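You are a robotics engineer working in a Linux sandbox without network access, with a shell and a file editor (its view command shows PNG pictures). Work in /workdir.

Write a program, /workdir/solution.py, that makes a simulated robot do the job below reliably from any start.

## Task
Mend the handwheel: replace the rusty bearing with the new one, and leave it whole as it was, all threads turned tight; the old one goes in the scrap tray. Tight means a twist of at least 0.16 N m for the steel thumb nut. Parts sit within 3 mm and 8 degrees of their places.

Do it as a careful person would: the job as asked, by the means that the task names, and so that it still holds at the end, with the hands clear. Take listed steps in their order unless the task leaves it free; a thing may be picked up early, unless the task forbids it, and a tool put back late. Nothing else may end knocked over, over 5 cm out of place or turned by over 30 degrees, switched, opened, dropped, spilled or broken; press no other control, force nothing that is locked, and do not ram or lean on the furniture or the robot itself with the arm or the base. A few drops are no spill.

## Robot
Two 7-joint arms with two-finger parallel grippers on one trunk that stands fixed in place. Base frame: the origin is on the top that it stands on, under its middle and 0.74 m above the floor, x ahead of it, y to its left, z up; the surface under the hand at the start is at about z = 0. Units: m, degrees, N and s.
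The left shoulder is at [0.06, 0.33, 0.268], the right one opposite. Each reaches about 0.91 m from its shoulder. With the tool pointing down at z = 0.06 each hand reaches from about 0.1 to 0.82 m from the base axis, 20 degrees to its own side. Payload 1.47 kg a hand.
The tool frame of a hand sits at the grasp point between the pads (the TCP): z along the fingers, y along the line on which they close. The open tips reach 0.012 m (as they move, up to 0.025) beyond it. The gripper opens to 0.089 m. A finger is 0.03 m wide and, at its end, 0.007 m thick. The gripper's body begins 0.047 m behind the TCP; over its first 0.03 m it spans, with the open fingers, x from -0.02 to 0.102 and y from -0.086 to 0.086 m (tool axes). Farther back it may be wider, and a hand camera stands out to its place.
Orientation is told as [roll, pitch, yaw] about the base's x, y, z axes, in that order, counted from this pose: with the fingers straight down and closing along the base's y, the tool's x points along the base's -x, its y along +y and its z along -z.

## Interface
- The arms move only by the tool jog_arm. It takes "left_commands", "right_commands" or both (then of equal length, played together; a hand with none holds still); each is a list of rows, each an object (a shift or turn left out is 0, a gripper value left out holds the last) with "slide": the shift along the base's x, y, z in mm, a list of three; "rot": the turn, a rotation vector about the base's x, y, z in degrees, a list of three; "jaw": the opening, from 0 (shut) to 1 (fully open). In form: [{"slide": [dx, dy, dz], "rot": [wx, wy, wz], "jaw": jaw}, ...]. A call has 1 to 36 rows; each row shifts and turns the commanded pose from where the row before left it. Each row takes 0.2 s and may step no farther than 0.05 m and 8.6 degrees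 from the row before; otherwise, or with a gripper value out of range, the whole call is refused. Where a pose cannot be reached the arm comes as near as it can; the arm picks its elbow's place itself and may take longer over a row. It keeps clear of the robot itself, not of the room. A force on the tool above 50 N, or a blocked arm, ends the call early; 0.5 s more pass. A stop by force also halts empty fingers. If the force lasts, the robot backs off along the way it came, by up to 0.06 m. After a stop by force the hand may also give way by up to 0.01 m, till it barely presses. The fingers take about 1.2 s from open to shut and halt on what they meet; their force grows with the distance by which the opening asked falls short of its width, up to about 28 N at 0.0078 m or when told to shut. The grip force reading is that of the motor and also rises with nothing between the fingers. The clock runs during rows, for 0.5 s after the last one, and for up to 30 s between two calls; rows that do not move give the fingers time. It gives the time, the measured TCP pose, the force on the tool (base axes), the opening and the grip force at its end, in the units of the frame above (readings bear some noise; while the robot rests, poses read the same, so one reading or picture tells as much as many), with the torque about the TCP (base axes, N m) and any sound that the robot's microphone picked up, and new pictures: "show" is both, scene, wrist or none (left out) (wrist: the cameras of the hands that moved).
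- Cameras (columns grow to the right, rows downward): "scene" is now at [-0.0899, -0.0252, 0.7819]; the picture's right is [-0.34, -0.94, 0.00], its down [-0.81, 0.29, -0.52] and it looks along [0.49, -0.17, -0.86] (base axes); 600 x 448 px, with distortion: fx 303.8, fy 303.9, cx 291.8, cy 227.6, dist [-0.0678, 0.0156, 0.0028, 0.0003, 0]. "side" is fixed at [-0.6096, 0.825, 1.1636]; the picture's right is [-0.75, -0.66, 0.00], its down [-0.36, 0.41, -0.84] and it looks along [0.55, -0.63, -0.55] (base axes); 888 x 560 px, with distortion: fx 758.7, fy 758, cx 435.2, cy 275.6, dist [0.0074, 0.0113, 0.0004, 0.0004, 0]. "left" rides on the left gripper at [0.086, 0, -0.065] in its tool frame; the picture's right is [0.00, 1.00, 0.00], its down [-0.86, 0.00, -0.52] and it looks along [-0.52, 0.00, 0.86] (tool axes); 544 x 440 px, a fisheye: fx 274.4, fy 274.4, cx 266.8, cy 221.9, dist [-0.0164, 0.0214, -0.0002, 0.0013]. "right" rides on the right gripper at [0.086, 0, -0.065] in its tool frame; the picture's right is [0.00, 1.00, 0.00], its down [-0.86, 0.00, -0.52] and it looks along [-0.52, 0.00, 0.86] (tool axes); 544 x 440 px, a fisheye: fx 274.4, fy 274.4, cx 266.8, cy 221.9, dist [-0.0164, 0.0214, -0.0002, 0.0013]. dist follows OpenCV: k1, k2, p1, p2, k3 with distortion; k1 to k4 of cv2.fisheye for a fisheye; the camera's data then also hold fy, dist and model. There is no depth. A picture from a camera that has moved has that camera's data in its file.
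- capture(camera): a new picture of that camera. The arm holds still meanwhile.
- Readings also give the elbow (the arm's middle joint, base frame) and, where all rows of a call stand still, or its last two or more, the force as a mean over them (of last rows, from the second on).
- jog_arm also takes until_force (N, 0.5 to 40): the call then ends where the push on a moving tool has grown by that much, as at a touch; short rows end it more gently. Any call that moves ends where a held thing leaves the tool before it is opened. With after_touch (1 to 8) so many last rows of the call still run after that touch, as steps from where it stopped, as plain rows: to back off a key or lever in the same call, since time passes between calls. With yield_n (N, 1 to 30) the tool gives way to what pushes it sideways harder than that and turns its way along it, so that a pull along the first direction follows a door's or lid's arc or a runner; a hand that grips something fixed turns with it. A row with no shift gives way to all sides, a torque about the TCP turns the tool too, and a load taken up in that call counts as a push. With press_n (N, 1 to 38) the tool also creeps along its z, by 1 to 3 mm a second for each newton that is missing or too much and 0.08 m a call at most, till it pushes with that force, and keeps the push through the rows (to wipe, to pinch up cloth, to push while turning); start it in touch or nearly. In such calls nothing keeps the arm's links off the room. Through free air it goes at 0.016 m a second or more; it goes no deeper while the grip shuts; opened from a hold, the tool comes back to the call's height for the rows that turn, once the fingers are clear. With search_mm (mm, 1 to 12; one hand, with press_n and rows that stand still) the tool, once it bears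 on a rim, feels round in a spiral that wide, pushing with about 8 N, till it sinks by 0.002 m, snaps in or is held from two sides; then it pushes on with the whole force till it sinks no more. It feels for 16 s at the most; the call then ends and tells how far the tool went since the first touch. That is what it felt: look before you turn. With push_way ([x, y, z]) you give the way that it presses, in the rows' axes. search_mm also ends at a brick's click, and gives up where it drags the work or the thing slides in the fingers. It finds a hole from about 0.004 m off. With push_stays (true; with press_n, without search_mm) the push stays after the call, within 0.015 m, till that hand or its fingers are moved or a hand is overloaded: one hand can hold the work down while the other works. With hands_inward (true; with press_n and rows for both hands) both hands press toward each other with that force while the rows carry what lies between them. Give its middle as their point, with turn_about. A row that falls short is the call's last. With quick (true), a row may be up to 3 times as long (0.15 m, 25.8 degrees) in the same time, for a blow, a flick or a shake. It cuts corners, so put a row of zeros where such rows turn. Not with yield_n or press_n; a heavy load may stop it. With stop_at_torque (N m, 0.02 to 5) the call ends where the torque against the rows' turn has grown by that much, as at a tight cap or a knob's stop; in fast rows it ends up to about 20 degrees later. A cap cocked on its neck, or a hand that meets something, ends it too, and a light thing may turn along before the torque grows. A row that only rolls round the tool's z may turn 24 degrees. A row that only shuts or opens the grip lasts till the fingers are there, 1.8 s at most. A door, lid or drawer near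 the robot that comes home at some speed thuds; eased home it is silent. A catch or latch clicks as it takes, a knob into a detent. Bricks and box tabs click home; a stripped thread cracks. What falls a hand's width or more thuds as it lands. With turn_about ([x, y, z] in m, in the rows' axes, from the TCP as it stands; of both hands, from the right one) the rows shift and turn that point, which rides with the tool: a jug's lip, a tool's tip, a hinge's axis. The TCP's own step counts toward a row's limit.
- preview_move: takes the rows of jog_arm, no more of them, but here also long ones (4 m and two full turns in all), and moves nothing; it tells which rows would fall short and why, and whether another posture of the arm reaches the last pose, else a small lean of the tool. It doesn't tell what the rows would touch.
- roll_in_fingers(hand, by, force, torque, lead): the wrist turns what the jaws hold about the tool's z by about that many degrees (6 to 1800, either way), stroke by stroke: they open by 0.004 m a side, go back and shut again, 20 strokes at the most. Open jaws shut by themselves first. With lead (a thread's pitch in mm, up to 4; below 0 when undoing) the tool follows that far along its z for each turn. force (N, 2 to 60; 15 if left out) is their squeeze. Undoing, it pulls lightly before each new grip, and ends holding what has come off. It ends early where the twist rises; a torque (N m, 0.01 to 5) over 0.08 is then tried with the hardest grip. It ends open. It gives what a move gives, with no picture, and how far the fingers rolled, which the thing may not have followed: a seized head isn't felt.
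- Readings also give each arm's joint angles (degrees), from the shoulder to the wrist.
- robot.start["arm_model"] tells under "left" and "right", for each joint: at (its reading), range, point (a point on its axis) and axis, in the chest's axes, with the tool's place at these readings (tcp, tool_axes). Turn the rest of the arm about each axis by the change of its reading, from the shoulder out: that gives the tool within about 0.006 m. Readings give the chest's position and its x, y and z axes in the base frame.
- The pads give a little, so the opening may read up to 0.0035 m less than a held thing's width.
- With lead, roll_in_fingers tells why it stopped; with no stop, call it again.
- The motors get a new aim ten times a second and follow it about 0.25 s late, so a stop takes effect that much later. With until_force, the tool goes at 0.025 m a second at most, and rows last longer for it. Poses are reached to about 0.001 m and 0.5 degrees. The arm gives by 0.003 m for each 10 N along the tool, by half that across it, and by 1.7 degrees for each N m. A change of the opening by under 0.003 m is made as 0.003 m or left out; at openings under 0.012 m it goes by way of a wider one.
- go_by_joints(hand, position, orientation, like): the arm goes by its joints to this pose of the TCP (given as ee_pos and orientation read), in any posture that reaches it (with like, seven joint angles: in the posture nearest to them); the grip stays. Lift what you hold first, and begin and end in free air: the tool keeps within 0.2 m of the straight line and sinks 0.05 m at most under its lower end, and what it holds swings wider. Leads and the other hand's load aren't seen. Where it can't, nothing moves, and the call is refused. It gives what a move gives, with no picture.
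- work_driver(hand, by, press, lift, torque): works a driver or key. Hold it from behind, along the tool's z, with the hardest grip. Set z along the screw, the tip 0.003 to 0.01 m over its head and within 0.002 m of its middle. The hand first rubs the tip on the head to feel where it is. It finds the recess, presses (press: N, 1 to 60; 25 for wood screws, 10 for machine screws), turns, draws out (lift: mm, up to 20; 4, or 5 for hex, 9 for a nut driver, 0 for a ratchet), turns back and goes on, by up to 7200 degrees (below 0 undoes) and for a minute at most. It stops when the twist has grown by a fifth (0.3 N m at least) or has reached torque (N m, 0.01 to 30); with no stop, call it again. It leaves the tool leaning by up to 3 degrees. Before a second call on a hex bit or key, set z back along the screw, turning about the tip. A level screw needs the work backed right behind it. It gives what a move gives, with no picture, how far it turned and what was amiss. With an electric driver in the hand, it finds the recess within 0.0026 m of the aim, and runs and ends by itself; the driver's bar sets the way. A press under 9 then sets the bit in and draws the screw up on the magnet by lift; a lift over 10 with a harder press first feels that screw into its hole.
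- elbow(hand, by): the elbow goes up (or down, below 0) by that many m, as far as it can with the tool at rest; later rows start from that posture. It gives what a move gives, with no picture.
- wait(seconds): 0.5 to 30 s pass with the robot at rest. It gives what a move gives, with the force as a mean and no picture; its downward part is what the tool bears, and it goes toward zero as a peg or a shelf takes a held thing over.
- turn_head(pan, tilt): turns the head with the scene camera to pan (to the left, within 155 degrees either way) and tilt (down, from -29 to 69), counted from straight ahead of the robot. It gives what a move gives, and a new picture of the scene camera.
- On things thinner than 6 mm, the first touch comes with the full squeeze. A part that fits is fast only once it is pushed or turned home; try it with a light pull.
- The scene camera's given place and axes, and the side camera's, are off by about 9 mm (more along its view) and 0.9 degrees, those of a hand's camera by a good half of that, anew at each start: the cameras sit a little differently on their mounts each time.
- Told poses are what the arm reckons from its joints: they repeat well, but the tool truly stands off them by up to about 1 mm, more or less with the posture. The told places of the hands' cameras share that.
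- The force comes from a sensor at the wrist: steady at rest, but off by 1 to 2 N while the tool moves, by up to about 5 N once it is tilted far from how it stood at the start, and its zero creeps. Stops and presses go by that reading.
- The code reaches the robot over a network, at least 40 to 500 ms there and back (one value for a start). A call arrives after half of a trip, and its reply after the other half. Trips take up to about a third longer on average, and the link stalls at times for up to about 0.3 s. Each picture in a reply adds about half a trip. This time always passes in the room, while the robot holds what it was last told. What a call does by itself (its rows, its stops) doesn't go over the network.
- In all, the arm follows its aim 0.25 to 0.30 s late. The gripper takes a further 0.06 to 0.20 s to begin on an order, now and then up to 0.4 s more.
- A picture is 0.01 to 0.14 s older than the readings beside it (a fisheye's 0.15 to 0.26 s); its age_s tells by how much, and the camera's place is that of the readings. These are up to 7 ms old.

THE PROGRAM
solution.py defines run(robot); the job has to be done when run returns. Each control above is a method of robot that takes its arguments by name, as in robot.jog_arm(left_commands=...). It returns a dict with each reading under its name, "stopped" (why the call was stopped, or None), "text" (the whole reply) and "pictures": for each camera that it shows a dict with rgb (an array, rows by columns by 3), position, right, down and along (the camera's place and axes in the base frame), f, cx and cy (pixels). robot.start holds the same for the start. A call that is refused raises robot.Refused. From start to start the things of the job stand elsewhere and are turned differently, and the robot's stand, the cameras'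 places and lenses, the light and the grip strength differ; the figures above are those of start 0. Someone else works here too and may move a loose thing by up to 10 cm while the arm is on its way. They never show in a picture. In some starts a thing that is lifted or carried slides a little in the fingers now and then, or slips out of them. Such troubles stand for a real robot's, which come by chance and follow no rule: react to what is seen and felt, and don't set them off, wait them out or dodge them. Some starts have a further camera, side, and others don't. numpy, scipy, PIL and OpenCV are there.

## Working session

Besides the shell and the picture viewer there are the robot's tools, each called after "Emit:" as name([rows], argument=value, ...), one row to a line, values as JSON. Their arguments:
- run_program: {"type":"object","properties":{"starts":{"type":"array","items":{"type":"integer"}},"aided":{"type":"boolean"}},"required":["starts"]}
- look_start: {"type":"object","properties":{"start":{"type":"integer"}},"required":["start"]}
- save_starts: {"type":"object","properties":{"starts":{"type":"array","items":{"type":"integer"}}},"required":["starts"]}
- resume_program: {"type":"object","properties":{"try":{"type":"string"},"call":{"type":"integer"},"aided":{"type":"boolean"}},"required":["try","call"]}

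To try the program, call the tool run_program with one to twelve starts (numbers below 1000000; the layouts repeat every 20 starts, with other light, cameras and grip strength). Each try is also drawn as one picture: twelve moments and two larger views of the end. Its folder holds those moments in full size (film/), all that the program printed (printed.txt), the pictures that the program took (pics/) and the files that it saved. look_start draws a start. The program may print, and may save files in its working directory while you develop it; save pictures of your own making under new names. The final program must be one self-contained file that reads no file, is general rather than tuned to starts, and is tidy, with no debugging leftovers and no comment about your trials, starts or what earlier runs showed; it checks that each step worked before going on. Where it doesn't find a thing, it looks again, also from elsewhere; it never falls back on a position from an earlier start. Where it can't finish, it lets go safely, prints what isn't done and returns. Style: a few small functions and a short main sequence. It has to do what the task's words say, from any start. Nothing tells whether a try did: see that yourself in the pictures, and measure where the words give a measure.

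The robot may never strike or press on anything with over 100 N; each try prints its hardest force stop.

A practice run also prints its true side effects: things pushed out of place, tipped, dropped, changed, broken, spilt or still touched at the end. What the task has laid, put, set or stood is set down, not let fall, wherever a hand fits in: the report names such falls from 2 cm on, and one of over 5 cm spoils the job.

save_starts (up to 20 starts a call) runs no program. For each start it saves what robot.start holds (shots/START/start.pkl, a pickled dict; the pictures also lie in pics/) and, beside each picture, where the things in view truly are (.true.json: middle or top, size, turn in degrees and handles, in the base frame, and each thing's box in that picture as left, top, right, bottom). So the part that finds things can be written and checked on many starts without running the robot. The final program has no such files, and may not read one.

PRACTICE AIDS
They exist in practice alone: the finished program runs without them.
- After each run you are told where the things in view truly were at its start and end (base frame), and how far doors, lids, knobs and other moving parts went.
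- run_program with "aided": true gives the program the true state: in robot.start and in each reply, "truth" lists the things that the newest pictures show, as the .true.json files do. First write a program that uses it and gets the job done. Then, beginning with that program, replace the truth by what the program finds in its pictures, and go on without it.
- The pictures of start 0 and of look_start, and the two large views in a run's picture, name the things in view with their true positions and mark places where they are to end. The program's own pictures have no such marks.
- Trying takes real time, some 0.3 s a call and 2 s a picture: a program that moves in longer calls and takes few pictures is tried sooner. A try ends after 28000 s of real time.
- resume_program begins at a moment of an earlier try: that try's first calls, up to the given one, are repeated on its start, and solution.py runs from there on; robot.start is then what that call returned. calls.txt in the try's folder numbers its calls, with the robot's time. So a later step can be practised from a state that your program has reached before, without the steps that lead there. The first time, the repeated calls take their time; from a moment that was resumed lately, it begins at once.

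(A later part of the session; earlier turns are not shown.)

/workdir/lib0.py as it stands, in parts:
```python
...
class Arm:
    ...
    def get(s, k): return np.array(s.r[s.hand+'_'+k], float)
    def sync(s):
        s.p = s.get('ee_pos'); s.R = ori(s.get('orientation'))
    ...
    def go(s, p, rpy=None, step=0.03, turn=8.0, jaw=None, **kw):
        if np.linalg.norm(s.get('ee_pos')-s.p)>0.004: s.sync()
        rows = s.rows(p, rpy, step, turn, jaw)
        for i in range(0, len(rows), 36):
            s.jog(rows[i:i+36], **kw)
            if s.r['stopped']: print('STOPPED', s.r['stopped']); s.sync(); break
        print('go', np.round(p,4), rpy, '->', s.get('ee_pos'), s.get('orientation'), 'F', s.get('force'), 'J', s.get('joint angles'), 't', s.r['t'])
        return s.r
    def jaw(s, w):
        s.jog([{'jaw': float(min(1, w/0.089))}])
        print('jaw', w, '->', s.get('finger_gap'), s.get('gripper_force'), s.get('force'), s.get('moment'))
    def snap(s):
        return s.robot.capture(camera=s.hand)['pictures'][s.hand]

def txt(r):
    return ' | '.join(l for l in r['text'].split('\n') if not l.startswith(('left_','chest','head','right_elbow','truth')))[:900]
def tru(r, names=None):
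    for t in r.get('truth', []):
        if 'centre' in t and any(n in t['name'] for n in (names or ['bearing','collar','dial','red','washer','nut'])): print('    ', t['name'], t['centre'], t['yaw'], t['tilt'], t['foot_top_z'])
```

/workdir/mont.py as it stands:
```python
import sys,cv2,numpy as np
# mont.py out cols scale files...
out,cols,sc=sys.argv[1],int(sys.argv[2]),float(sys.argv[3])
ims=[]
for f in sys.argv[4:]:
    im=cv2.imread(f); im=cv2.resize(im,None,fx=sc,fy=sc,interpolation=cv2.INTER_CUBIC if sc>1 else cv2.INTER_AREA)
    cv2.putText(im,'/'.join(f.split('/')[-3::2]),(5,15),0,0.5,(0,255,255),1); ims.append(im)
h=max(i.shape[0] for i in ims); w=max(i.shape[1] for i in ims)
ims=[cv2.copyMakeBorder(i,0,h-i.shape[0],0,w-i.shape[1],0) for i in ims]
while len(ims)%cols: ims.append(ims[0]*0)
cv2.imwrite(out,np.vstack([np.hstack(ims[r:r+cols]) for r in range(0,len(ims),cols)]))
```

Emit:
run_program(starts=[16], aided=true)

```text
start 16: the program ran to its end; ended at 142 s after 59 calls; force stops 0; side effects: none; picture: runs/003_start16/film.png
truly, at the start (base frame, m): new bearing middle [0.228, -0.106, 0.007], turned 142.0 degrees; graduated dial middle [0.282, 0.07, 0.086], turned -90.0 degrees; red handwheel middle [0.282, 0.07, 0.13], turned -90.0 degrees; brass washer middle [0.282, 0.07, 0.125], turned -90.0 degrees; steel thumb nut middle [0.282, 0.07, 0.136], turned -90.0 degrees; scrap tray top [0.452, -0.12, 0.004], turned 90.0 degrees; handwheel leaflet middle [0.595, 0.181, 0.133], turned -82.0 degrees; scrap tray middle [0.452, -0.12, 0.012], turned -90.0 degrees
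truly, at the end (base frame, m): new bearing middle [0.228, -0.106, 0.007], turned 142.0 degrees; graduated dial middle [0.282, 0.07, 0.086], turned -90.0 degrees; red handwheel middle [0.282, 0.07, 0.13], turned -90.0 degrees; brass washer middle [0.282, 0.07, 0.125], turned -90.0 degrees; steel thumb nut middle [0.282, 0.07, 0.139], turned -104.0 degrees; rusty bearing middle [0.282, 0.07, 0.057], turned -90.0 degrees; scrap tray top [0.452, -0.12, 0.004], turned 90.0 degrees; scrap tray middle [0.452, -0.12, 0.012], turned -90.0 degrees; handwheel leaflet middle [0.595, 0.181, 0.133], turned -82.0 degrees; black gear middle [0.237, 0.545, 0.021], turned -90.0 degrees; short spacer middle [0.332, 0.445, 0.012], turned -90.0 degrees; brass gear middle [0.242, 0.46, 0.012], turned -90.0 degrees; steel gear middle [0.327, 0.535, 0.012], turned -90.0 degrees; cream gear middle [0.437, 0.55, 0.009], turned -90.0 degrees
  89.9] F [ 0.4 -0.1 -0.1] J [ 132.9  -64.4  -70.   142.3  -61.8   61.7 -171.7] t 54.3
STOPPED stopped in row 2 (right hand): the arm was blocked (upper arm on something outside); the commanded pose is now the measured one
go [ 0.282 -0.03   0.21 ] [0, -20, 90] -> [0.279  0.0248 0.1917] [  0.1 -19.7  90.2] F [ 0.  -0.1 -0.1] J [ 133.8  -63.6  -70.1  141.8  -61.4   61.2 -171.5] t 56.1
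STOPPED stopped in row 2 (right hand): the arm was blocked (upper arm on something outside); the commanded pose is now the measured one
go [ 0.282 -0.02   0.14 ] [0, -40, 90] -> [0.2784 0.0313 0.1803] [  0.1 -22.1  90.6] F [ 0.2 -0.1 -0.2] J [ 133.8  -64.3  -72.9  143.3  -64.6   57.1 -171.2] t 57.9
STOPPED stopped in row 2 (right hand): the arm was blocked (upper arm on something outside); the commanded pose is now the measured one
go [ 0.282 -0.02   0.21 ] [0, -20, 90] -> [0.2792 0.0311 0.1882] [  0.  -21.6  90.7] F [0.3 0.3 0. ] J [ 133.8  -63.6  -71.6  142.4  -62.9   58.3 -171.8] t 59.8
go [0.282 0.07  0.21 ] [0, 0, 0] -> [0.2821 0.0694 0.2103] [-0.2 -0.1 -0.1] F [ 0.1 -0.1 -0.4] J [154.1 -28.3 -83.4 119.6 -30.9  67.4 -95.3] t 62.9
go [0.34 0.07 0.21] [0, 0, 0] -> [0.3391 0.0692 0.21  ] [-0.2  0.   0.2] F [ 0.1  0.  -0.3] J [ 159.4  -31.3  -92.4  112.8  -33.7   69.6 -100.4] t 64.0
go [0.282 0.07  0.21 ] [0, 0, 0] -> [0.2822 0.0692 0.2093] [-0.2 -0.2  0.1] F [ 0.3  0.2 -0.4] J [154.1 -28.7 -83.3 119.9 -31.5  67.3 -95. ] t 65.1
jaw 0.05 -> 0.0499 0.1 [ 0.4 -0.1  0. ] [0.02 0.06 0.  ]
go [0.282 0.07  0.157] [0, 0, 0] -> [0.2814 0.0692 0.157 ] [-0.2 -0.1  0.1] F [ 0.1 -0.1 -0.2] J [159.9 -29.4 -92.  124.4 -34.8  59.8 -93.2] t 68.4
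jaw 0.0 -> 0.032 28.4 [ 0.3  2.7 -0.3] [ 0.06 -0.01  0.  ]
t: 141.9 | right_ee_pos: [0.283, 0.0704, 0.1601] | right_orientation: [-0.4, 0.3, 0.7] | right_force: [0.0, 0.1, -0.2] | right_mean force: [-0.15, -0.04, -0.16] | right_moment: [-0.01, 0.01, 0.0] | right_finger_gap: 0.0483 | right_gripper_force: 0.1 | right_joint angles: [160.5, -37.5, -89.7, 122.5, -41.9, 65.4, -88.9] | hardest press of base, trunk or arm so far: 66 N | stops so far: 3 | fingers rolled: -720.0 | strokes: 6
     new bearing [0.228, -0.106, 0.007] 142.0 0 [0.0, 0.014]
     graduated dial [0.282, 0.07, 0.086] -90.0 0 [0.076, 0.096]
     red handwheel [0.282, 0.07, 0.13] -90.0 0 [0.096, 0.164]
     brass washer [0.282, 0.07, 0.125] -90.0 0 [0.122, 0.127]
     steel thumb nut [0.282, 0.07, 0.139] -104.0 0 [0.13, 0.147]
     rusty bearing [0.282, 0.07, 0.057] -90.0 0 [0.05, 0.064]
```

```bash
cd /workdir; grep -v '^t:' runs/003_start16/printed.txt | cut -c1-220;  grep '^t:' runs/003_start16/printed.txt | head -2; python3 mont.py v/b.png 3 1.1 $(ls runs/003_start16/pics/*right.png | tail -6)
```

```text
go [0.3 0.5 0.4] [0, 0, 0] -> [0.3003 0.4999 0.3994] [-0.2 -0.1  0.1] F [ 0.4 -0.1 -0.3] J [  56.2  -64.3  -38.2  114.   -39.   117.9 -163.4] t 3.3
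go [ 0.33 -0.1   0.2 ] [0, 0, 0] -> [ 0.3298 -0.1     0.2002] [-0.2  0.1  0.1] F [ 0.1 -0.2  0.5] J [  49.   -20.6   -7.9  142.    -3.4   58.6 -136.7] t 5.1
go [ 0.33 -0.1   0.04] [0, 0, 0] -> [ 0.3306 -0.1001  0.0395] [-0.1  0.1  0.1] F [-0.7 -0.1  0.4] J [  49.1    1.3   -8.7  152.6    0.4   26.3 -140. ] t 6.9
jaw 0.089 -> 0.089 0.1 [-0.1 -0.1  0. ] [ 0.02 -0.01  0.01]
STOPPED stopped in row 17 (right hand): the force on the tool changed by as much as was asked; the commanded pose now lies on the row's line, as far along as the tool got
go [ 0.33  -0.1    0.005] None -> [ 0.3298 -0.0998  0.0118] [-0.1  0.   0.1] F [-0.1 -0.2  0.8] J [  48.7    6.9   -7.7  152.8    2.5   20.5 -141.4] t 11.7
   touch 0.089 [ 0.3298 -0.0998  0.0119] [-0.2 -0.3  0.4]
go [ 0.33  -0.1    0.035] None -> [ 0.3304 -0.1006  0.035 ] [0. 0. 0.] F [ 0.   0.2 -0.1] J [  48.5    2.1   -8.1  152.8    0.6   25.1 -140.1] t 13.6
jaw 0.07 -> 0.0701 0.0 [-0.2 -0.2 -0.3] [ 0.03 -0.01  0.  ]
STOPPED stopped in row 10 (right hand): the force on the tool changed by as much as was asked; the commanded pose now lies on the row's line, as far along as the tool got
go [ 0.33  -0.1    0.005] None -> [ 0.3304 -0.0999  0.0182] [-0.1  0.   0. ] F [0.  0.2 0.8] J [  48.3    5.6   -7.5  152.7    1.8   21.8 -141. ] t 17.6
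   touch 0.07 [ 0.3304 -0.0999  0.0182] [-0.1 -0.1  0.7]
go [ 0.33  -0.1    0.035] None -> [ 0.3299 -0.1002  0.0343] [0. 0. 0.] F [-0.1 -0.2 -0.3] J [  48.2    2.2   -7.7  152.9    0.6   25.  -140. ] t 19.5
jaw 0.058 -> 0.0579 0.0 [-0.2  0.2 -0.2] [-0.02 -0.04 -0.01]
STOPPED stopped in row 9 (right hand): the force on the tool changed by as much as was asked; the commanded pose now lies on the row's line, as far along as the tool got
go [ 0.33  -0.1    0.005] None -> [ 0.3297 -0.1     0.0211] [0. 0. 0.] F [ 0.2 -0.2  0.8] J [  48.     4.9   -7.2  152.9    1.5   22.3 -140.7] t 23.1
   touch 0.058 [ 0.3297 -0.1001  0.0211] [-0.1 -0.3  0.6]
go [ 0.33  -0.1    0.035] None -> [ 0.3304 -0.1006  0.0347] [ 0.  -0.1  0. ] F [ 0.3  0.  -0.2] J [  47.8    2.1   -7.4  152.9    0.5   25.  -140. ] t 25.0
jaw 0.042 -> 0.0419 0.1 [ 0.1 -0.2 -0.2] [0.02 0.01 0.01]
STOPPED stopped in row 8 (right hand): the force on the tool changed by as much as was asked; the commanded pose now lies on the row's line, as far along as the tool got
go [ 0.33  -0.1    0.005] None -> [ 0.3304 -0.1001  0.0236] [ 0.  -0.1  0. ] F [0.5 0.1 0.5] J [  47.7    4.4   -7.1  152.8    1.3   22.7 -140.5] t 28.4
   touch 0.042 [ 0.3303 -0.1002  0.0236] [0.3 0.  0.1]
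go [ 0.33  -0.1    0.035] None -> [ 0.33   -0.1003  0.0346] [ 0.  -0.1  0. ] F [0.2 0.2 0.1] J [  47.6    2.1   -7.1  152.9    0.5   25.  -139.9] t 30.3
jaw 0.03 -> 0.0301 0.0 [0.1 0.  0.1] [0.01 0.01 0.  ]
STOPPED stopped in row 7 (right hand): the force on the tool changed by as much as was asked; the commanded pose now lies on the row's line, as far along as the tool got
go [ 0.33  -0.1    0.005] None -> [ 0.3306 -0.1     0.0246] [ 0.  -0.1  0. ] F [0.3 0.1 0.4] J [  47.4    4.3   -6.8  152.8    1.2   22.9 -140.4] t 33.7
   touch 0.03 [ 0.3304 -0.1001  0.0246] [0.  0.2 0.4]
go [ 0.33  -0.1    0.035] None -> [ 0.3298 -0.1003  0.0346] [ 0.  -0.1  0. ] F [ 0.6  0.  -0.4] J [  47.4    2.    -6.9  153.     0.4   24.9 -139.9] t 35.5
jaw 0.015 -> 0.0147 0.0 [ 0.3 -0.1 -0.4] [0.01 0.05 0.  ]
STOPPED stopped in row 8 (right hand): the force on the tool changed by as much as was asked; the commanded pose now lies on the row's line, as far along as the tool got
go [ 0.33  -0.1    0.005] None -> [ 0.3298 -0.0997  0.0249] [0. 0. 0.] F [0.  0.  0.6] J [  47.2    4.1   -6.5  152.9    1.1   23.  -140.2] t 38.9
   touch 0.015 [ 0.3299 -0.0997  0.0249] [ 0.  -0.2  0.5]
go [ 0.33  -0.1    0.035] None -> [ 0.3296 -0.1007  0.035 ] [ 0.  -0.1  0. ] F [0.4 0.  0.1] J [  47.1    1.9   -6.6  153.     0.4   24.9 -139.8] t 40.8
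jaw 0.0 -> 0.0 22.9 [0.2 0.1 0.1] [-0.01  0.06  0.  ]
STOPPED stopped in row 8 (right hand): the force on the tool changed by as much as was asked; the commanded pose now lies on the row's line, as far along as the tool got
go [ 0.33  -0.1    0.005] None -> [ 0.33   -0.1     0.0241] [ 0.  -0.1  0. ] F [ 0.1 -0.1  0.6] J [  46.9    4.3   -6.3  152.9    1.1   22.8 -140.3] t 44.2
   touch 0.0 [ 0.33   -0.1     0.0241] [ 0.1 -0.1  0.3]
go [ 0.33  -0.1    0.035] None -> [ 0.3297 -0.1003  0.0347] [ 0.  -0.1  0. ] F [ 0.   0.  -0.5] J [  46.9    2.    -6.3  153.     0.4   24.9 -139.7] t 46.1
jaw 0.089 -> 0.089 0.1 [ 0.2  0.3 -0.2] [-0.04  0.03 -0.01]
go [ 0.33 -0.1   0.22] [0, 0, 0] -> [ 0.3291 -0.1007  0.2196] [ 0.1 -0.2 -0.1] F [ 0.2  0.  -0.1] J [  45.8  -22.3   -4.9  140.3   -2.2   61.7 -137.6] t 50.1
go [ 0.282 -0.03   0.21 ] [0, 0, 90] -> [ 0.2822 -0.0306  0.21  ] [ 0.2 -0.1 90.1] F [ 0.2 -0.1 -0.2] J [ 135.9  -56.   -64.6  133.6  -48.9   82.5 -175.5] t 53.1
go [0.282 0.02  0.19 ] [0, -20, 90] -> [0.2815 0.0197 0.1903] [  0.1 -19.6  89.9] F [ 0.4 -0.1 -0.1] J [ 132.9  -64.4  -70.   142.3  -61.8   61.7 -171.7] t 54.3
STOPPED stopped in row 2 (right hand): the arm was blocked (upper arm on something outside); the commanded pose is now the measured one
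go [ 0.282 -0.03   0.21 ] [0, -20, 90] -> [0.279  0.0248 0.1917] [  0.1 -19.7  90.2] F [ 0.  -0.1 -0.1] J [ 133.8  -63.6  -70.1  141.8  -61.4   61.2 -171.5] t 56.1
STOPPED stopped in row 2 (right hand): the arm was blocked (upper arm on something outside); the commanded pose is now the measured one
go [ 0.282 -0.02   0.14 ] [0, -40, 90] -> [0.2784 0.0313 0.1803] [  0.1 -22.1  90.6] F [ 0.2 -0.1 -0.2] J [ 133.8  -64.3  -72.9  143.3  -64.6   57.1 -171.2] t 57.9
STOPPED stopped in row 2 (right hand): the arm was blocked (upper arm on something outside); the commanded pose is now the measured one
go [ 0.282 -0.02   0.21 ] [0, -20, 90] -> [0.2792 0.0311 0.1882] [  0.  -21.6  90.7] F [0.3 0.3 0. ] J [ 133.8  -63.6  -71.6  142.4  -62.9   58.3 -171.8] t 59.8
go [0.282 0.07  0.21 ] [0, 0, 0] -> [0.2821 0.0694 0.2103] [-0.2 -0.1 -0.1] F [ 0.1 -0.1 -0.4] J [154.1 -28.3 -83.4 119.6 -30.9  67.4 -95.3] t 62.9
go [0.34 0.07 0.21] [0, 0, 0] -> [0.3391 0.0692 0.21  ] [-0.2  0.   0.2] F [ 0.1  0.  -0.3] J [ 159.4  -31.3  -92.4  112.8  -33.7   69.6 -100.4] t 64.0
go [0.282 0.07  0.21 ] [0, 0, 0] -> [0.2822 0.0692 0.2093] [-0.2 -0.2  0.1] F [ 0.3  0.2 -0.4] J [154.1 -28.7 -83.3 119.9 -31.5  67.3 -95. ] t 65.1
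jaw 0.05 -> 0.0499 0.1 [ 0.4 -0.1  0. ] [0.02 0.06 0.  ]
go [0.282 0.07  0.157] [0, 0, 0] -> [0.2814 0.0692 0.157 ] [-0.2 -0.1  0.1] F [ 0.1 -0.1 -0.2] J [159.9 -29.4 -92.  124.4 -34.8  59.8 -93.2] t 68.4
jaw 0.0 -> 0.032 28.4 [ 0.3  2.7 -0.3] [ 0.06 -0.01  0.  ]
     new bearing [0.228, -0.106, 0.007] 142.0 0 [0.0, 0.014]
     graduated dial [0.282, 0.07, 0.086] -90.0 0 [0.076, 0.096]
     red handwheel [0.282, 0.07, 0.13] -90.0 0 [0.096, 0.164]
     brass washer [0.282, 0.07, 0.125] -90.0 0 [0.122, 0.127]
     steel thumb nut [0.282, 0.07, 0.139] -104.0 0 [0.13, 0.147]
     rusty bearing [0.282, 0.07, 0.057] -90.0 0 [0.05, 0.064]
t: 11.7 | right_ee_pos: [0.3298, -0.0998, 0.0118] | right_orientation: [-0.1, 0.0, 0.1] | right_force: [-0.1, -0.2, 0.8] | right_moment: [0.01, -0.01, -0.01] | right_finger_gap: 0.089 | right_gripper_force: 0.1 | right_joint angles: [48.7, 6.9, -7.7, 152.8, 2.5, 20.5, -141.4] | right joints allow a turn about the tool's z of: [360.0, -30.0] | stopped in row 17 (right hand): the force on the tool changed by as much as was asked; the commanded pose now lies on the row's line, as far along as the tool got
t: 17.6 | right_ee_pos: [0.3304, -0.0999, 0.0182] | right_orientation: [-0.1, 0.0, 0.0] | right_force: [0.0, 0.2, 0.8] | right_moment: [-0.04, 0.06, -0.02] | right_finger_gap: 0.0701 | right_gripper_force: 0.2 | right_joint angles: [48.3, 5.6, -7.5, 152.7, 1.8, 21.8, -141.0] | right joints allow a turn about the tool's z of: [360.0, -30.0] | stopped in row 10 (right hand): the force on the tool changed by as much as was asked; the commanded pose now lies on the row's line, as far along as the tool got
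```

View /workdir/v/b.png

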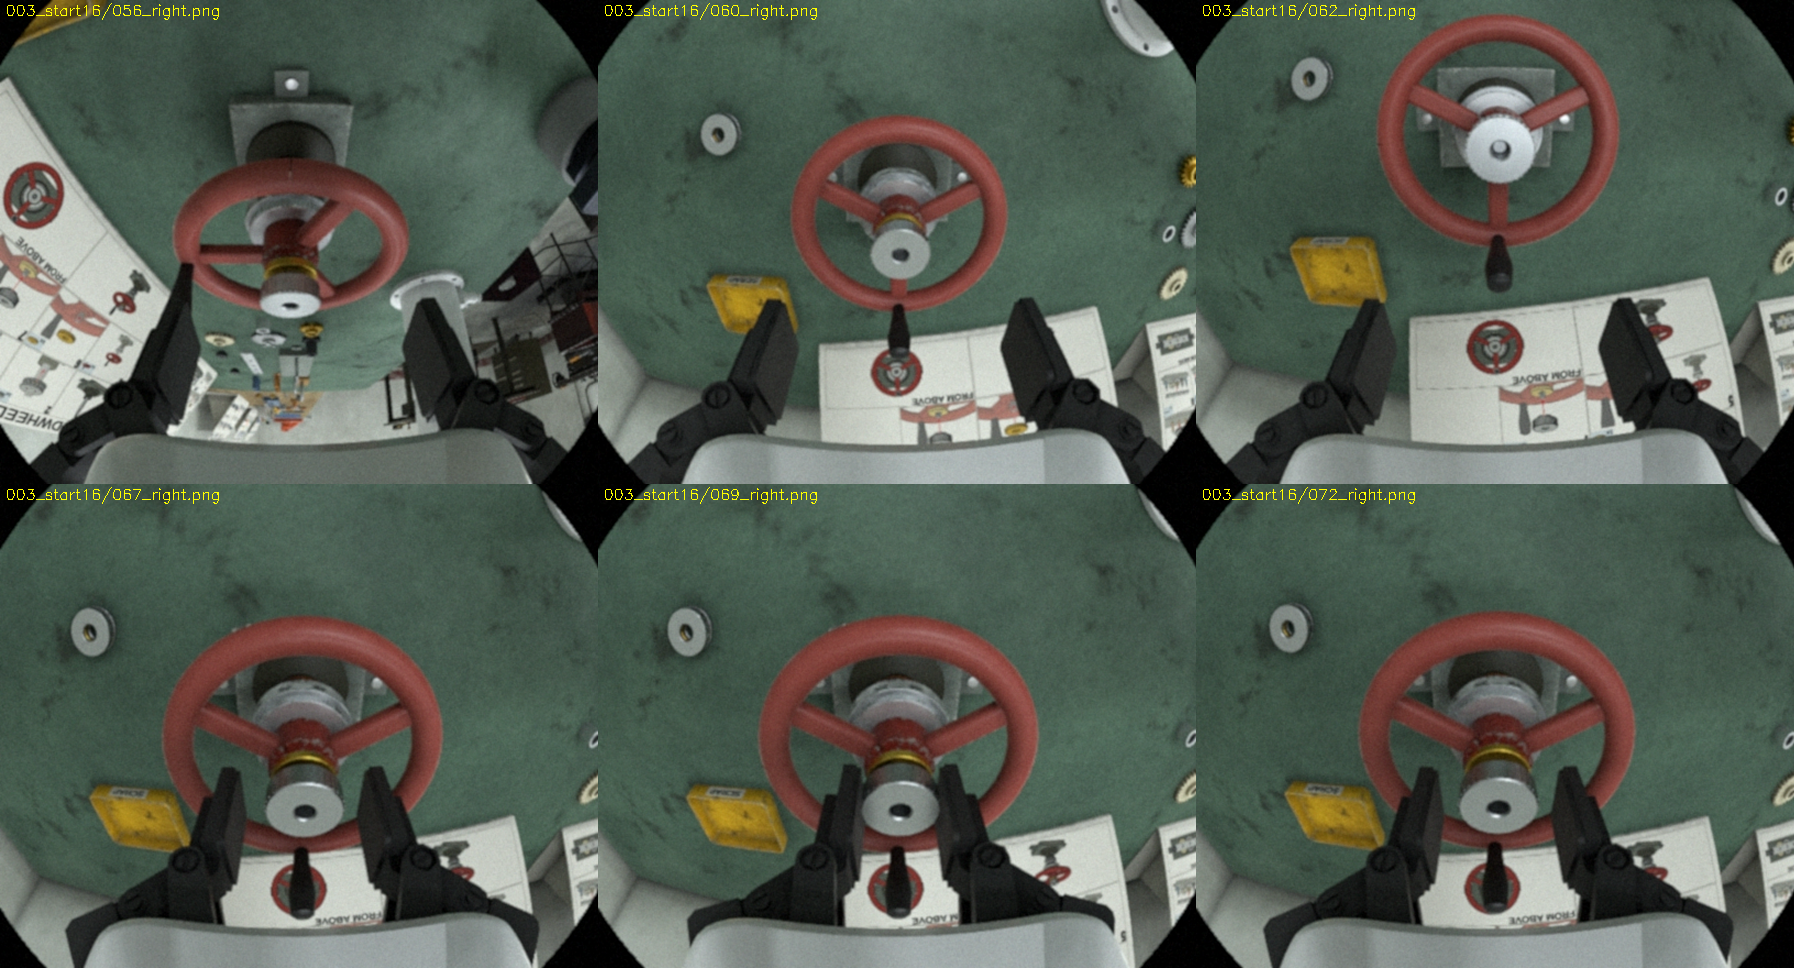

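View /workdir/runs/003_start16/film.png

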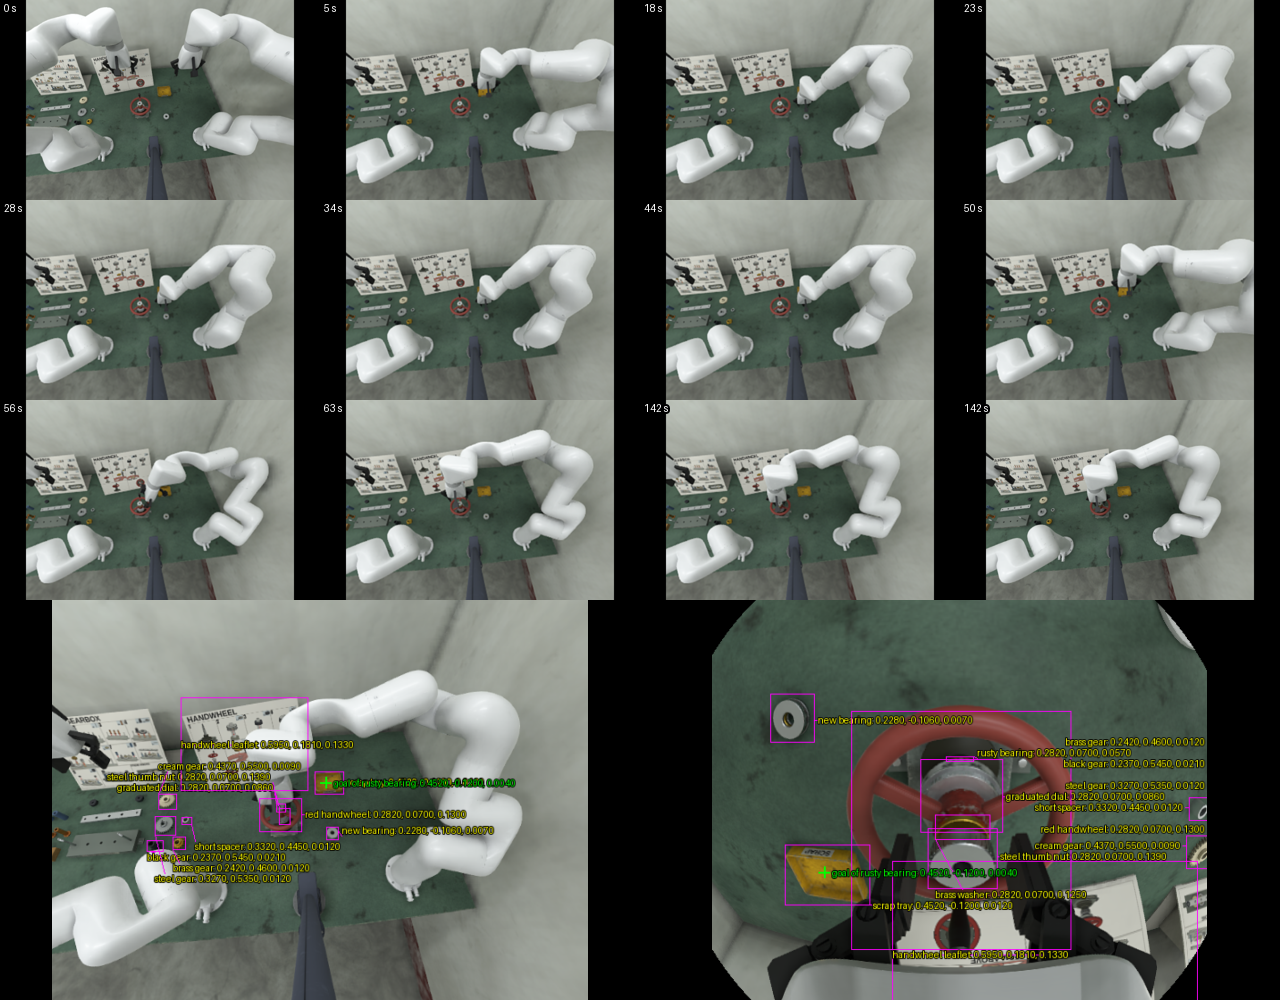

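```bash
cd /workdir; cat > kin.py <<'EOF'
import numpy as np, pickle
from scipy.spatial.transform import Rotation as Rot
def fk(m, q, chest=np.array([0,0,0.268])):
    R=np.eye(3); t=np.zeros(3); pts=[]; axes=[]
    for p,a,q0,qi in zip(m['point'],m['axis'],m['at'],q):
        p=np.array(p); a=np.array(a); a=a/np.linalg.norm(a)
        pts.append(R@p+t+chest); axes.append(R@a)
        Ri=Rot.from_rotvec(a*np.radians(qi-q0)).as_matrix()
        t=R@(p-Ri@p)+t; R=R@Ri
    return R@np.array(m['tcp'])+t+chest, R@np.array(m['tool_axes']).T, np.array(pts), np.array(axes)
EOF
python3 -c "
from kin import *
np.set_printoptions(precision=4,suppress=True,linewidth=200)
for i in range(20):
    s=pickle.load(open(f'shots/{i}/start.pkl','rb'))
    print(i,s['left_joint angles'],s['right_joint angles'])
    for h in ('left',):
        p=s['pictures'][h]; print('     ',h,p['position']-s[h+'_ee_pos'],p['along'],p['f'],p['cx'],p['cy'],p['dist'],p['rgb'].shape, '| scene', s['pictures']['scene']['position'], s['pictures']['scene']['f'])
s=pickle.load(open('shots/16/start.pkl','rb'))
print(fk(s['arm_model']['right'],[133.8,-63.6,-70.1,141.8,-61.4,61.2,-171.5]))
print(fk(s['arm_model']['left'],[0]*7))
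"
```

```text
0 [45.5, -1.0, 10.9, 89.0, 0.2, 91.9, -123.6] [-63.3, -30.5, 33.0, 108.8, 16.1, 97.1, 148.0]
      left [-0.0865  0.0001  0.0641] [ 0.5169  0.0005 -0.856 ] 274.4 266.8 221.9 [-0.0164  0.0214 -0.0002  0.0013] (440, 544, 3) | scene [-0.0899 -0.0252  0.7819] 303.8
1 [46.0, 0.5, 10.7, 83.7, -0.1, 95.8, -123.3] [-58.7, -23.0, 21.9, 115.4, 8.5, 86.1, 140.9]
      left [-0.0864 -0.0001  0.0641] [ 0.5185  0.0013 -0.8551] 274.4 266.8 221.9 [-0.0164  0.0214 -0.0002  0.0013] (440, 544, 3) | scene [-0.0988 -0.0333  0.7773] 299.4
2 [53.8, -24.7, -17.2, 119.2, -7.2, 84.5, -141.3] [52.5, -30.8, -17.5, 117.6, -8.8, 92.0, -142.8]
      left [-0.0861  0.0001  0.0638] [ 0.5174  0.0012 -0.8557] 274.4 266.8 221.9 [-0.0164  0.0214 -0.0002  0.0013] (440, 544, 3) | scene [-0.0874  0.0047  0.7802] 261.4
3 [59.2, -36.9, -21.8, 117.5, -13.0, 97.1, -140.2] [43.3, -13.7, -5.4, 105.9, -1.3, 88.0, -141.8]
      left [-0.0864 -0.0002  0.0637] [ 0.5181  0.0001 -0.8554] 274.4 266.8 221.9 [-0.0164  0.0214 -0.0002  0.0013] (440, 544, 3) | scene [-0.0914  0.0002  0.7765] 323.7
4 [69.5, -35.3, -27.4, 113.7, -15.5, 98.2, -135.7] [47.6, -17.3, -10.2, 119.0, -3.1, 78.0, -141.5]
      left [-0.0862 -0.0002  0.0637] [ 0.5159 -0.0002 -0.8566] 274.4 266.8 221.9 [-0.0164  0.0214 -0.0002  0.0013] (440, 544, 3) | scene [-0.0907  0.0115  0.778 ] 285.9
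5 [29.1, 9.2, 11.0, 81.2, -1.7, 89.8, -139.9] [63.6, -41.2, -23.8, 117.0, -15.7, 101.2, -137.8]
      left [-0.0863  0.      0.0638] [ 0.5174  0.0013 -0.8558] 274.4 266.8 221.9 [-0.0164  0.0214 -0.0002  0.0013] (440, 544, 3) | scene [-0.0897 -0.0142  0.7793] 311.9
6 [61.6, -32.8, -24.1, 123.5, -12.8, 86.9, -138.4] [64.3, -29.4, -25.0, 117.1, -12.0, 90.0, -137.8]
      left [-0.0865  0.0002  0.0639] [ 0.5196 -0.0022 -0.8544] 274.4 266.8 221.9 [-0.0164  0.0214 -0.0002  0.0013] (440, 544, 3) | scene [-0.0913  0.0139  0.7777] 264.1
7 [49.1, -26.7, -14.3, 119.0, -6.4, 87.0, -143.5] [55.4, -19.5, -17.0, 115.0, -5.6, 83.8, -140.1]
      left [-0.0865  0.0002  0.0644] [ 0.5169  0.0005 -0.856 ] 274.4 266.8 221.9 [-0.0164  0.0214 -0.0002  0.0013] (440, 544, 3) | scene [-0.093   0.0112  0.7759] 294.8
8 [63.6, -25.2, -24.8, 121.2, -10.4, 81.9, -137.5] [55.2, -27.6, -18.5, 113.5, -8.6, 93.0, -141.8]
      left [-0.0865 -0.0003  0.0639] [ 0.5169  0.0022 -0.856 ] 274.4 266.8 221.9 [-0.0164  0.0214 -0.0002  0.0013] (440, 544, 3) | scene [-0.0872  0.0069  0.7805] 255.0
9 [48.5, -25.0, -13.4, 112.5, -5.6, 91.9, -144.0] [56.5, -22.0, -18.6, 116.0, -7.0, 85.1, -140.1]
      left [-0.0864  0.0001  0.0639] [ 0.5165 -0.0006 -0.8563] 274.4 266.8 221.9 [-0.0164  0.0214 -0.0002  0.0013] (440, 544, 3) | scene [-0.0865  0.0087  0.7814] 288.4
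10 [48.0, -23.8, -12.9, 109.3, -5.2, 93.9, -144.2] [56.3, -21.3, -18.0, 110.6, -6.4, 89.7, -140.6]
      left [-0.0862  0.      0.0643] [ 0.5167 -0.0013 -0.8562] 274.4 266.8 221.9 [-0.0164  0.0214 -0.0002  0.0013] (440, 544, 3) | scene [-0.0885 -0.0071  0.7794] 266.6
11 [76.5, -29.9, -32.4, 112.9, -15.5, 92.8, -133.1] [66.4, -25.5, -25.4, 106.0, -10.7, 97.2, -138.2]
      left [-0.0863 -0.0002  0.0639] [ 0.5182  0.0001 -0.8553] 274.4 266.8 221.9 [-0.0164  0.0214 -0.0002  0.0013] (440, 544, 3) | scene [-0.0875 -0.0003  0.78  ] 315.4
12 [35.5, 11.1, 6.3, 87.9, -1.2, 81.1, -138.0] [50.6, -48.0, -17.4, 121.4, -13.2, 104.9, -144.7]
      left [-0.0864 -0.0002  0.0643] [ 0.5176  0.0032 -0.8556] 274.4 266.8 221.9 [-0.0164  0.0214 -0.0002  0.0013] (440, 544, 3) | scene [-0.0931 -0.0015  0.7751] 288.4
13 [46.4, -11.9, -7.0, 105.4, -1.5, 86.5, -140.3] [72.3, -46.5, -39.8, 125.2, -27.8, 93.3, -139.3]
      left [-0.0863 -0.0002  0.0639] [ 0.5187  0.0016 -0.855 ] 274.4 266.8 221.9 [-0.0164  0.0214 -0.0002  0.0013] (440, 544, 3) | scene [-0.09  -0.014  0.779] 293.8
14 [32.9, 10.4, 8.0, 81.4, -1.5, 88.3, -139.2] [-60.8, -30.1, 30.2, 122.6, 14.6, 84.1, 144.4]
      left [-0.0861 -0.0002  0.0641] [ 0.5167  0.0016 -0.8562] 274.4 266.8 221.9 [-0.0164  0.0214 -0.0002  0.0013] (440, 544, 3) | scene [-0.0995 -0.0096  0.7708] 311.0
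15 [61.6, -36.7, -24.1, 123.2, -14.1, 91.0, -138.3] [55.4, -18.1, -16.6, 109.8, -5.1, 87.6, -140.2]
      left [-0.0866  0.      0.0643] [ 0.5149  0.0017 -0.8573] 274.4 266.8 221.9 [-0.0164  0.0214 -0.0002  0.0013] (440, 544, 3) | scene [-0.0934 -0.0033  0.7748] 256.8
16 [52.1, -21.7, -15.2, 118.2, -5.6, 82.9, -141.3] [44.2, -34.6, -13.4, 128.3, -7.7, 85.7, -146.3]
      left [-0.0864 -0.0001  0.0641] [ 0.5177 -0.001  -0.8555] 274.4 266.8 221.9 [-0.0164  0.0214 -0.0002  0.0013] (440, 544, 3) | scene [-0.0876 -0.0076  0.7802] 249.9
17 [63.2, -24.7, -23.8, 114.7, -9.7, 88.2, -138.2] [58.1, -20.1, -19.3, 103.5, -6.7, 95.7, -140.8]
      left [-0.0863  0.0001  0.0642] [ 0.5171  0.0007 -0.8559] 274.4 266.8 221.9 [-0.0164  0.0214 -0.0002  0.0013] (440, 544, 3) | scene [-0.0859  0.0156  0.7832] 251.7
18 [43.8, 3.9, 5.3, 100.5, -0.3, 75.6, -131.0] [-65.2, -19.6, 28.5, 104.4, 9.2, 92.9, 142.4]
      left [-0.085  -0.0002  0.0623] [ 0.5171 -0.002  -0.856 ] 274.4 266.8 221.9 [-0.0164  0.0214 -0.0002  0.0013] (440, 544, 3) | scene [-0.0933 -0.0227  0.7781] 273.3
19 [49.3, -22.3, -13.6, 105.3, -5.2, 96.5, -143.9] [56.7, -21.2, -18.6, 117.6, -6.7, 82.6, -139.8]
      left [-0.0863  0.0002  0.064 ] [ 0.5166 -0.0012 -0.8563] 274.4 266.8 221.9 [-0.0164  0.0214 -0.0002  0.0013] (440, 544, 3) | scene [-0.0872  0.0055  0.7805] 250.7
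(array([0.2794, 0.0248, 0.1923]), array([[ 0.0019, -1.    , -0.002 ],
       [-0.9413, -0.0025,  0.3375],
       [-0.3376,  0.0013, -0.9413]]), array([[ 0.06  , -0.33  ,  0.268 ],
       [ 0.06  , -0.33  ,  0.268 ],
       [ 0.2417, -0.5195,  0.3983],
       [ 0.2718, -0.4795,  0.4143],
       [ 0.2911, -0.1293,  0.3991],
       [ 0.2911, -0.1293,  0.3991],
       [ 0.2796, -0.0257,  0.3333]]), array([[ 0.    ,  0.    ,  1.    ],
       [-0.7218, -0.6921,  0.    ],
       [ 0.6199, -0.6465,  0.4446],
       [-0.535 ,  0.0662,  0.8422],
       [-0.1321,  0.9781, -0.1608],
       [-0.9887, -0.1416, -0.0486],
       [-0.002 ,  0.3375, -0.9413]]))
(array([-0.041 ,  0.33  ,  1.1505]), array([[-1.    , -0.    , -0.0001],
       [ 0.    , -1.    , -0.    ],
       [-0.0001, -0.    ,  1.    ]]), array([[ 0.06  ,  0.33  ,  0.268 ],
       [ 0.06  ,  0.33  ,  0.268 ],
       [ 0.06  ,  0.33  ,  0.561 ],
       [ 0.1125,  0.33  ,  0.5611],
       [ 0.035 ,  0.33  ,  0.9037],
       [ 0.035 ,  0.33  ,  0.9037],
       [-0.041 ,  0.33  ,  1.0007]]), array([[ 0.    ,  0.    , -1.    ],
       [-0.    ,  1.    ,  0.    ],
       [ 0.0001,  0.    , -1.    ],
       [-0.    ,  1.    ,  0.    ],
       [ 0.    , -0.    , -1.    ],
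       [ 0.    ,  1.    ,  0.    ],
       [ 0.0001,  0.    , -1.    ]]))
```

```bash
cd /workdir; python3 -c "
import pickle,cv2,numpy as np
ims=[]
for i in range(20):
    s=pickle.load(open(f'shots/{i}/start.pkl','rb'))
    p=s['pictures']['right']; print(i,p['f'],p['cx'],p['cy'],p['position']-s['right_ee_pos'])
    im=s['pictures']['left']['rgb'][:,:,::-1].copy()
    im=cv2.resize(im,None,fx=.72,fy=.72,interpolation=cv2.INTER_AREA)
    cv2.putText(im,str(i),(5,25),0,1,(0,255,255),2)
    ims.append(im)
cv2.imwrite(f'v/a.png',np.vstack([np.hstack(ims[r*5:r*5+5]) for r in range(4)]))
" | head -20
```

```text
0 274.4 266.8 221.9 [-0.0867 -0.0005  0.0645]
1 274.4 266.8 221.9 [-0.0864 -0.0007  0.0644]
2 274.4 266.8 221.9 [-0.0859 -0.0001  0.0646]
3 274.4 266.8 221.9 [-0.0862  0.0007  0.065 ]
4 274.4 266.8 221.9 [-0.0864 -0.0009  0.0644]
5 274.4 266.8 221.9 [-0.0839 -0.0006  0.061 ]
6 274.4 266.8 221.9 [-0.0861 -0.0001  0.0647]
7 274.4 266.8 221.9 [-0.0857  0.0001  0.0648]
8 274.4 266.8 221.9 [-0.0864 -0.0003  0.065 ]
9 274.4 266.8 221.9 [-0.0866  0.0004  0.0645]
10 274.4 266.8 221.9 [-0.0859  0.0002  0.0644]
11 274.4 266.8 221.9 [-0.0868  0.0003  0.0645]
12 274.4 266.8 221.9 [-8.64e-02  1.00e-04  6.43e-02]
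13 274.4 266.8 221.9 [-8.66e-02  1.00e-04  6.44e-02]
14 274.4 266.8 221.9 [-8.67e-02 -1.00e-04  6.48e-02]
15 274.4 266.8 221.9 [-0.0867  0.0004  0.0646]
16 274.4 266.8 221.9 [-0.0864  0.0004  0.0647]
17 274.4 266.8 221.9 [-0.0859  0.0003  0.065 ]
18 274.4 266.8 221.9 [-8.63e-02  1.00e-04  6.45e-02]
19 274.4 266.8 221.9 [-0.0838  0.0003  0.0599]
```

View /workdir/v/a.png

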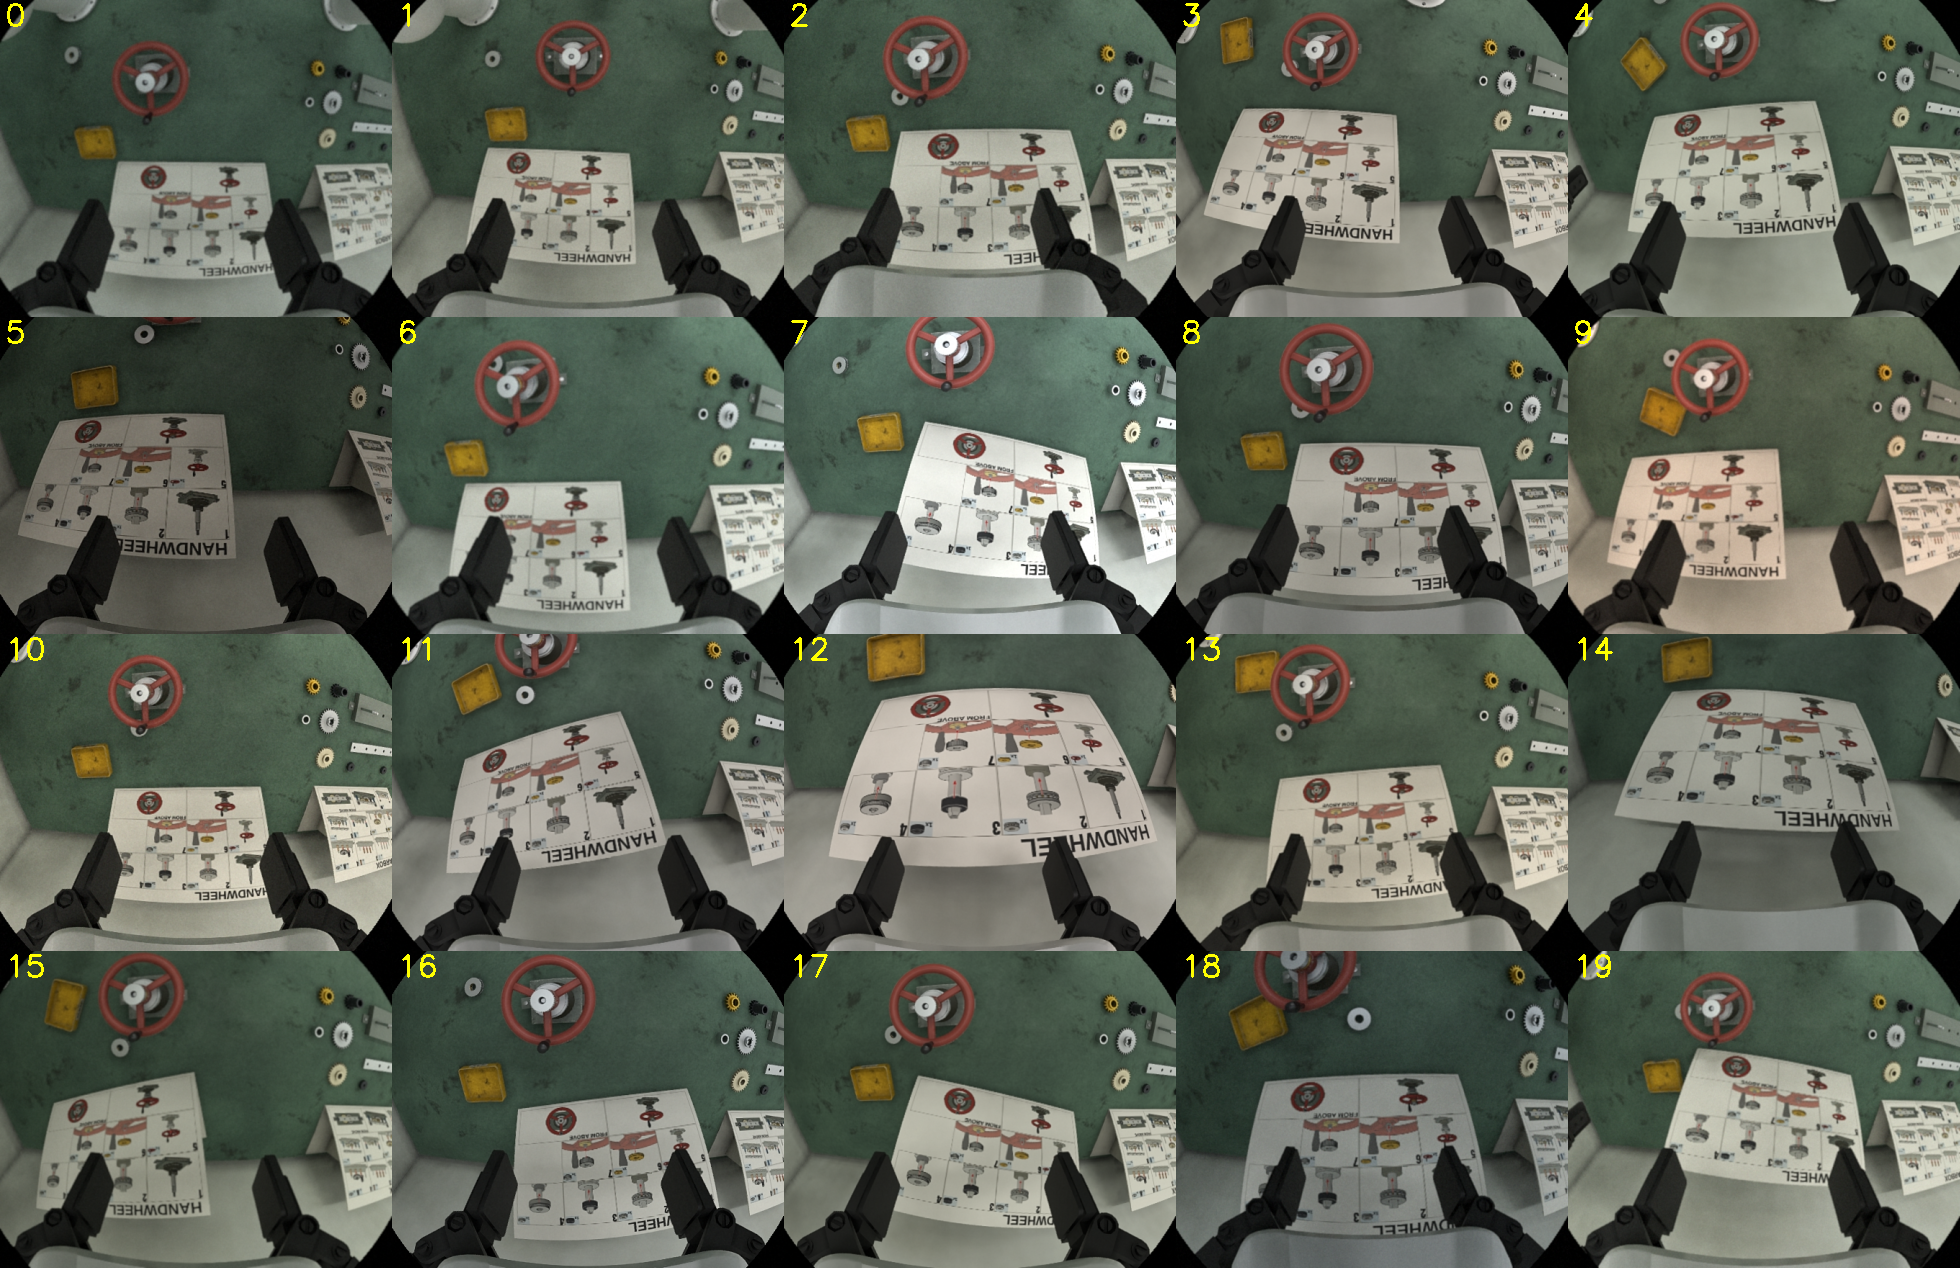

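```bash
cd /workdir; python3 - <<'EOF'
s=open('lib0.py').read()
s=s.replace("('left_','chest','head','right_elbow','truth')","('right_','chest','head','left_elbow','truth')")
open('lib0.py','w').write(s)
EOF
cat > body.py <<'EOF'
S=np.array([0.282,0.07,0])
def at(x,y,z): return S+[x,y,z]
def run(robot):
    L = Arm(robot, 'left'); R = Arm(robot, 'right')
    R.go([0.36, -0.33, 0.40], [0,0,0])
    L.go(at(0,0,0.22), [0,0,0]); L.snap()
    L.jaw(0.05)
    L.go(at(0,0,0.159), [0,0,0], step=0.01)
    L.jaw(0.0); L.snap()
    for i in range(3):
        L.r = robot.roll_in_fingers(hand='left', by=-1800, force=30, lead=-1.5); print(txt(L.r)); 
        held = L.get('finger_gap')<0.034
        L.r=robot.capture(camera='left'); tru(L.r, ['nut'])
        if held: break
    L.sync()
    L.go(L.p+[0,0,0.02], step=0.005); L.snap()
    L.go(at(0,0,0.22)); L.snap()
EOF
cat lib0.py body.py > solution.py
```

```text
(no output)
```

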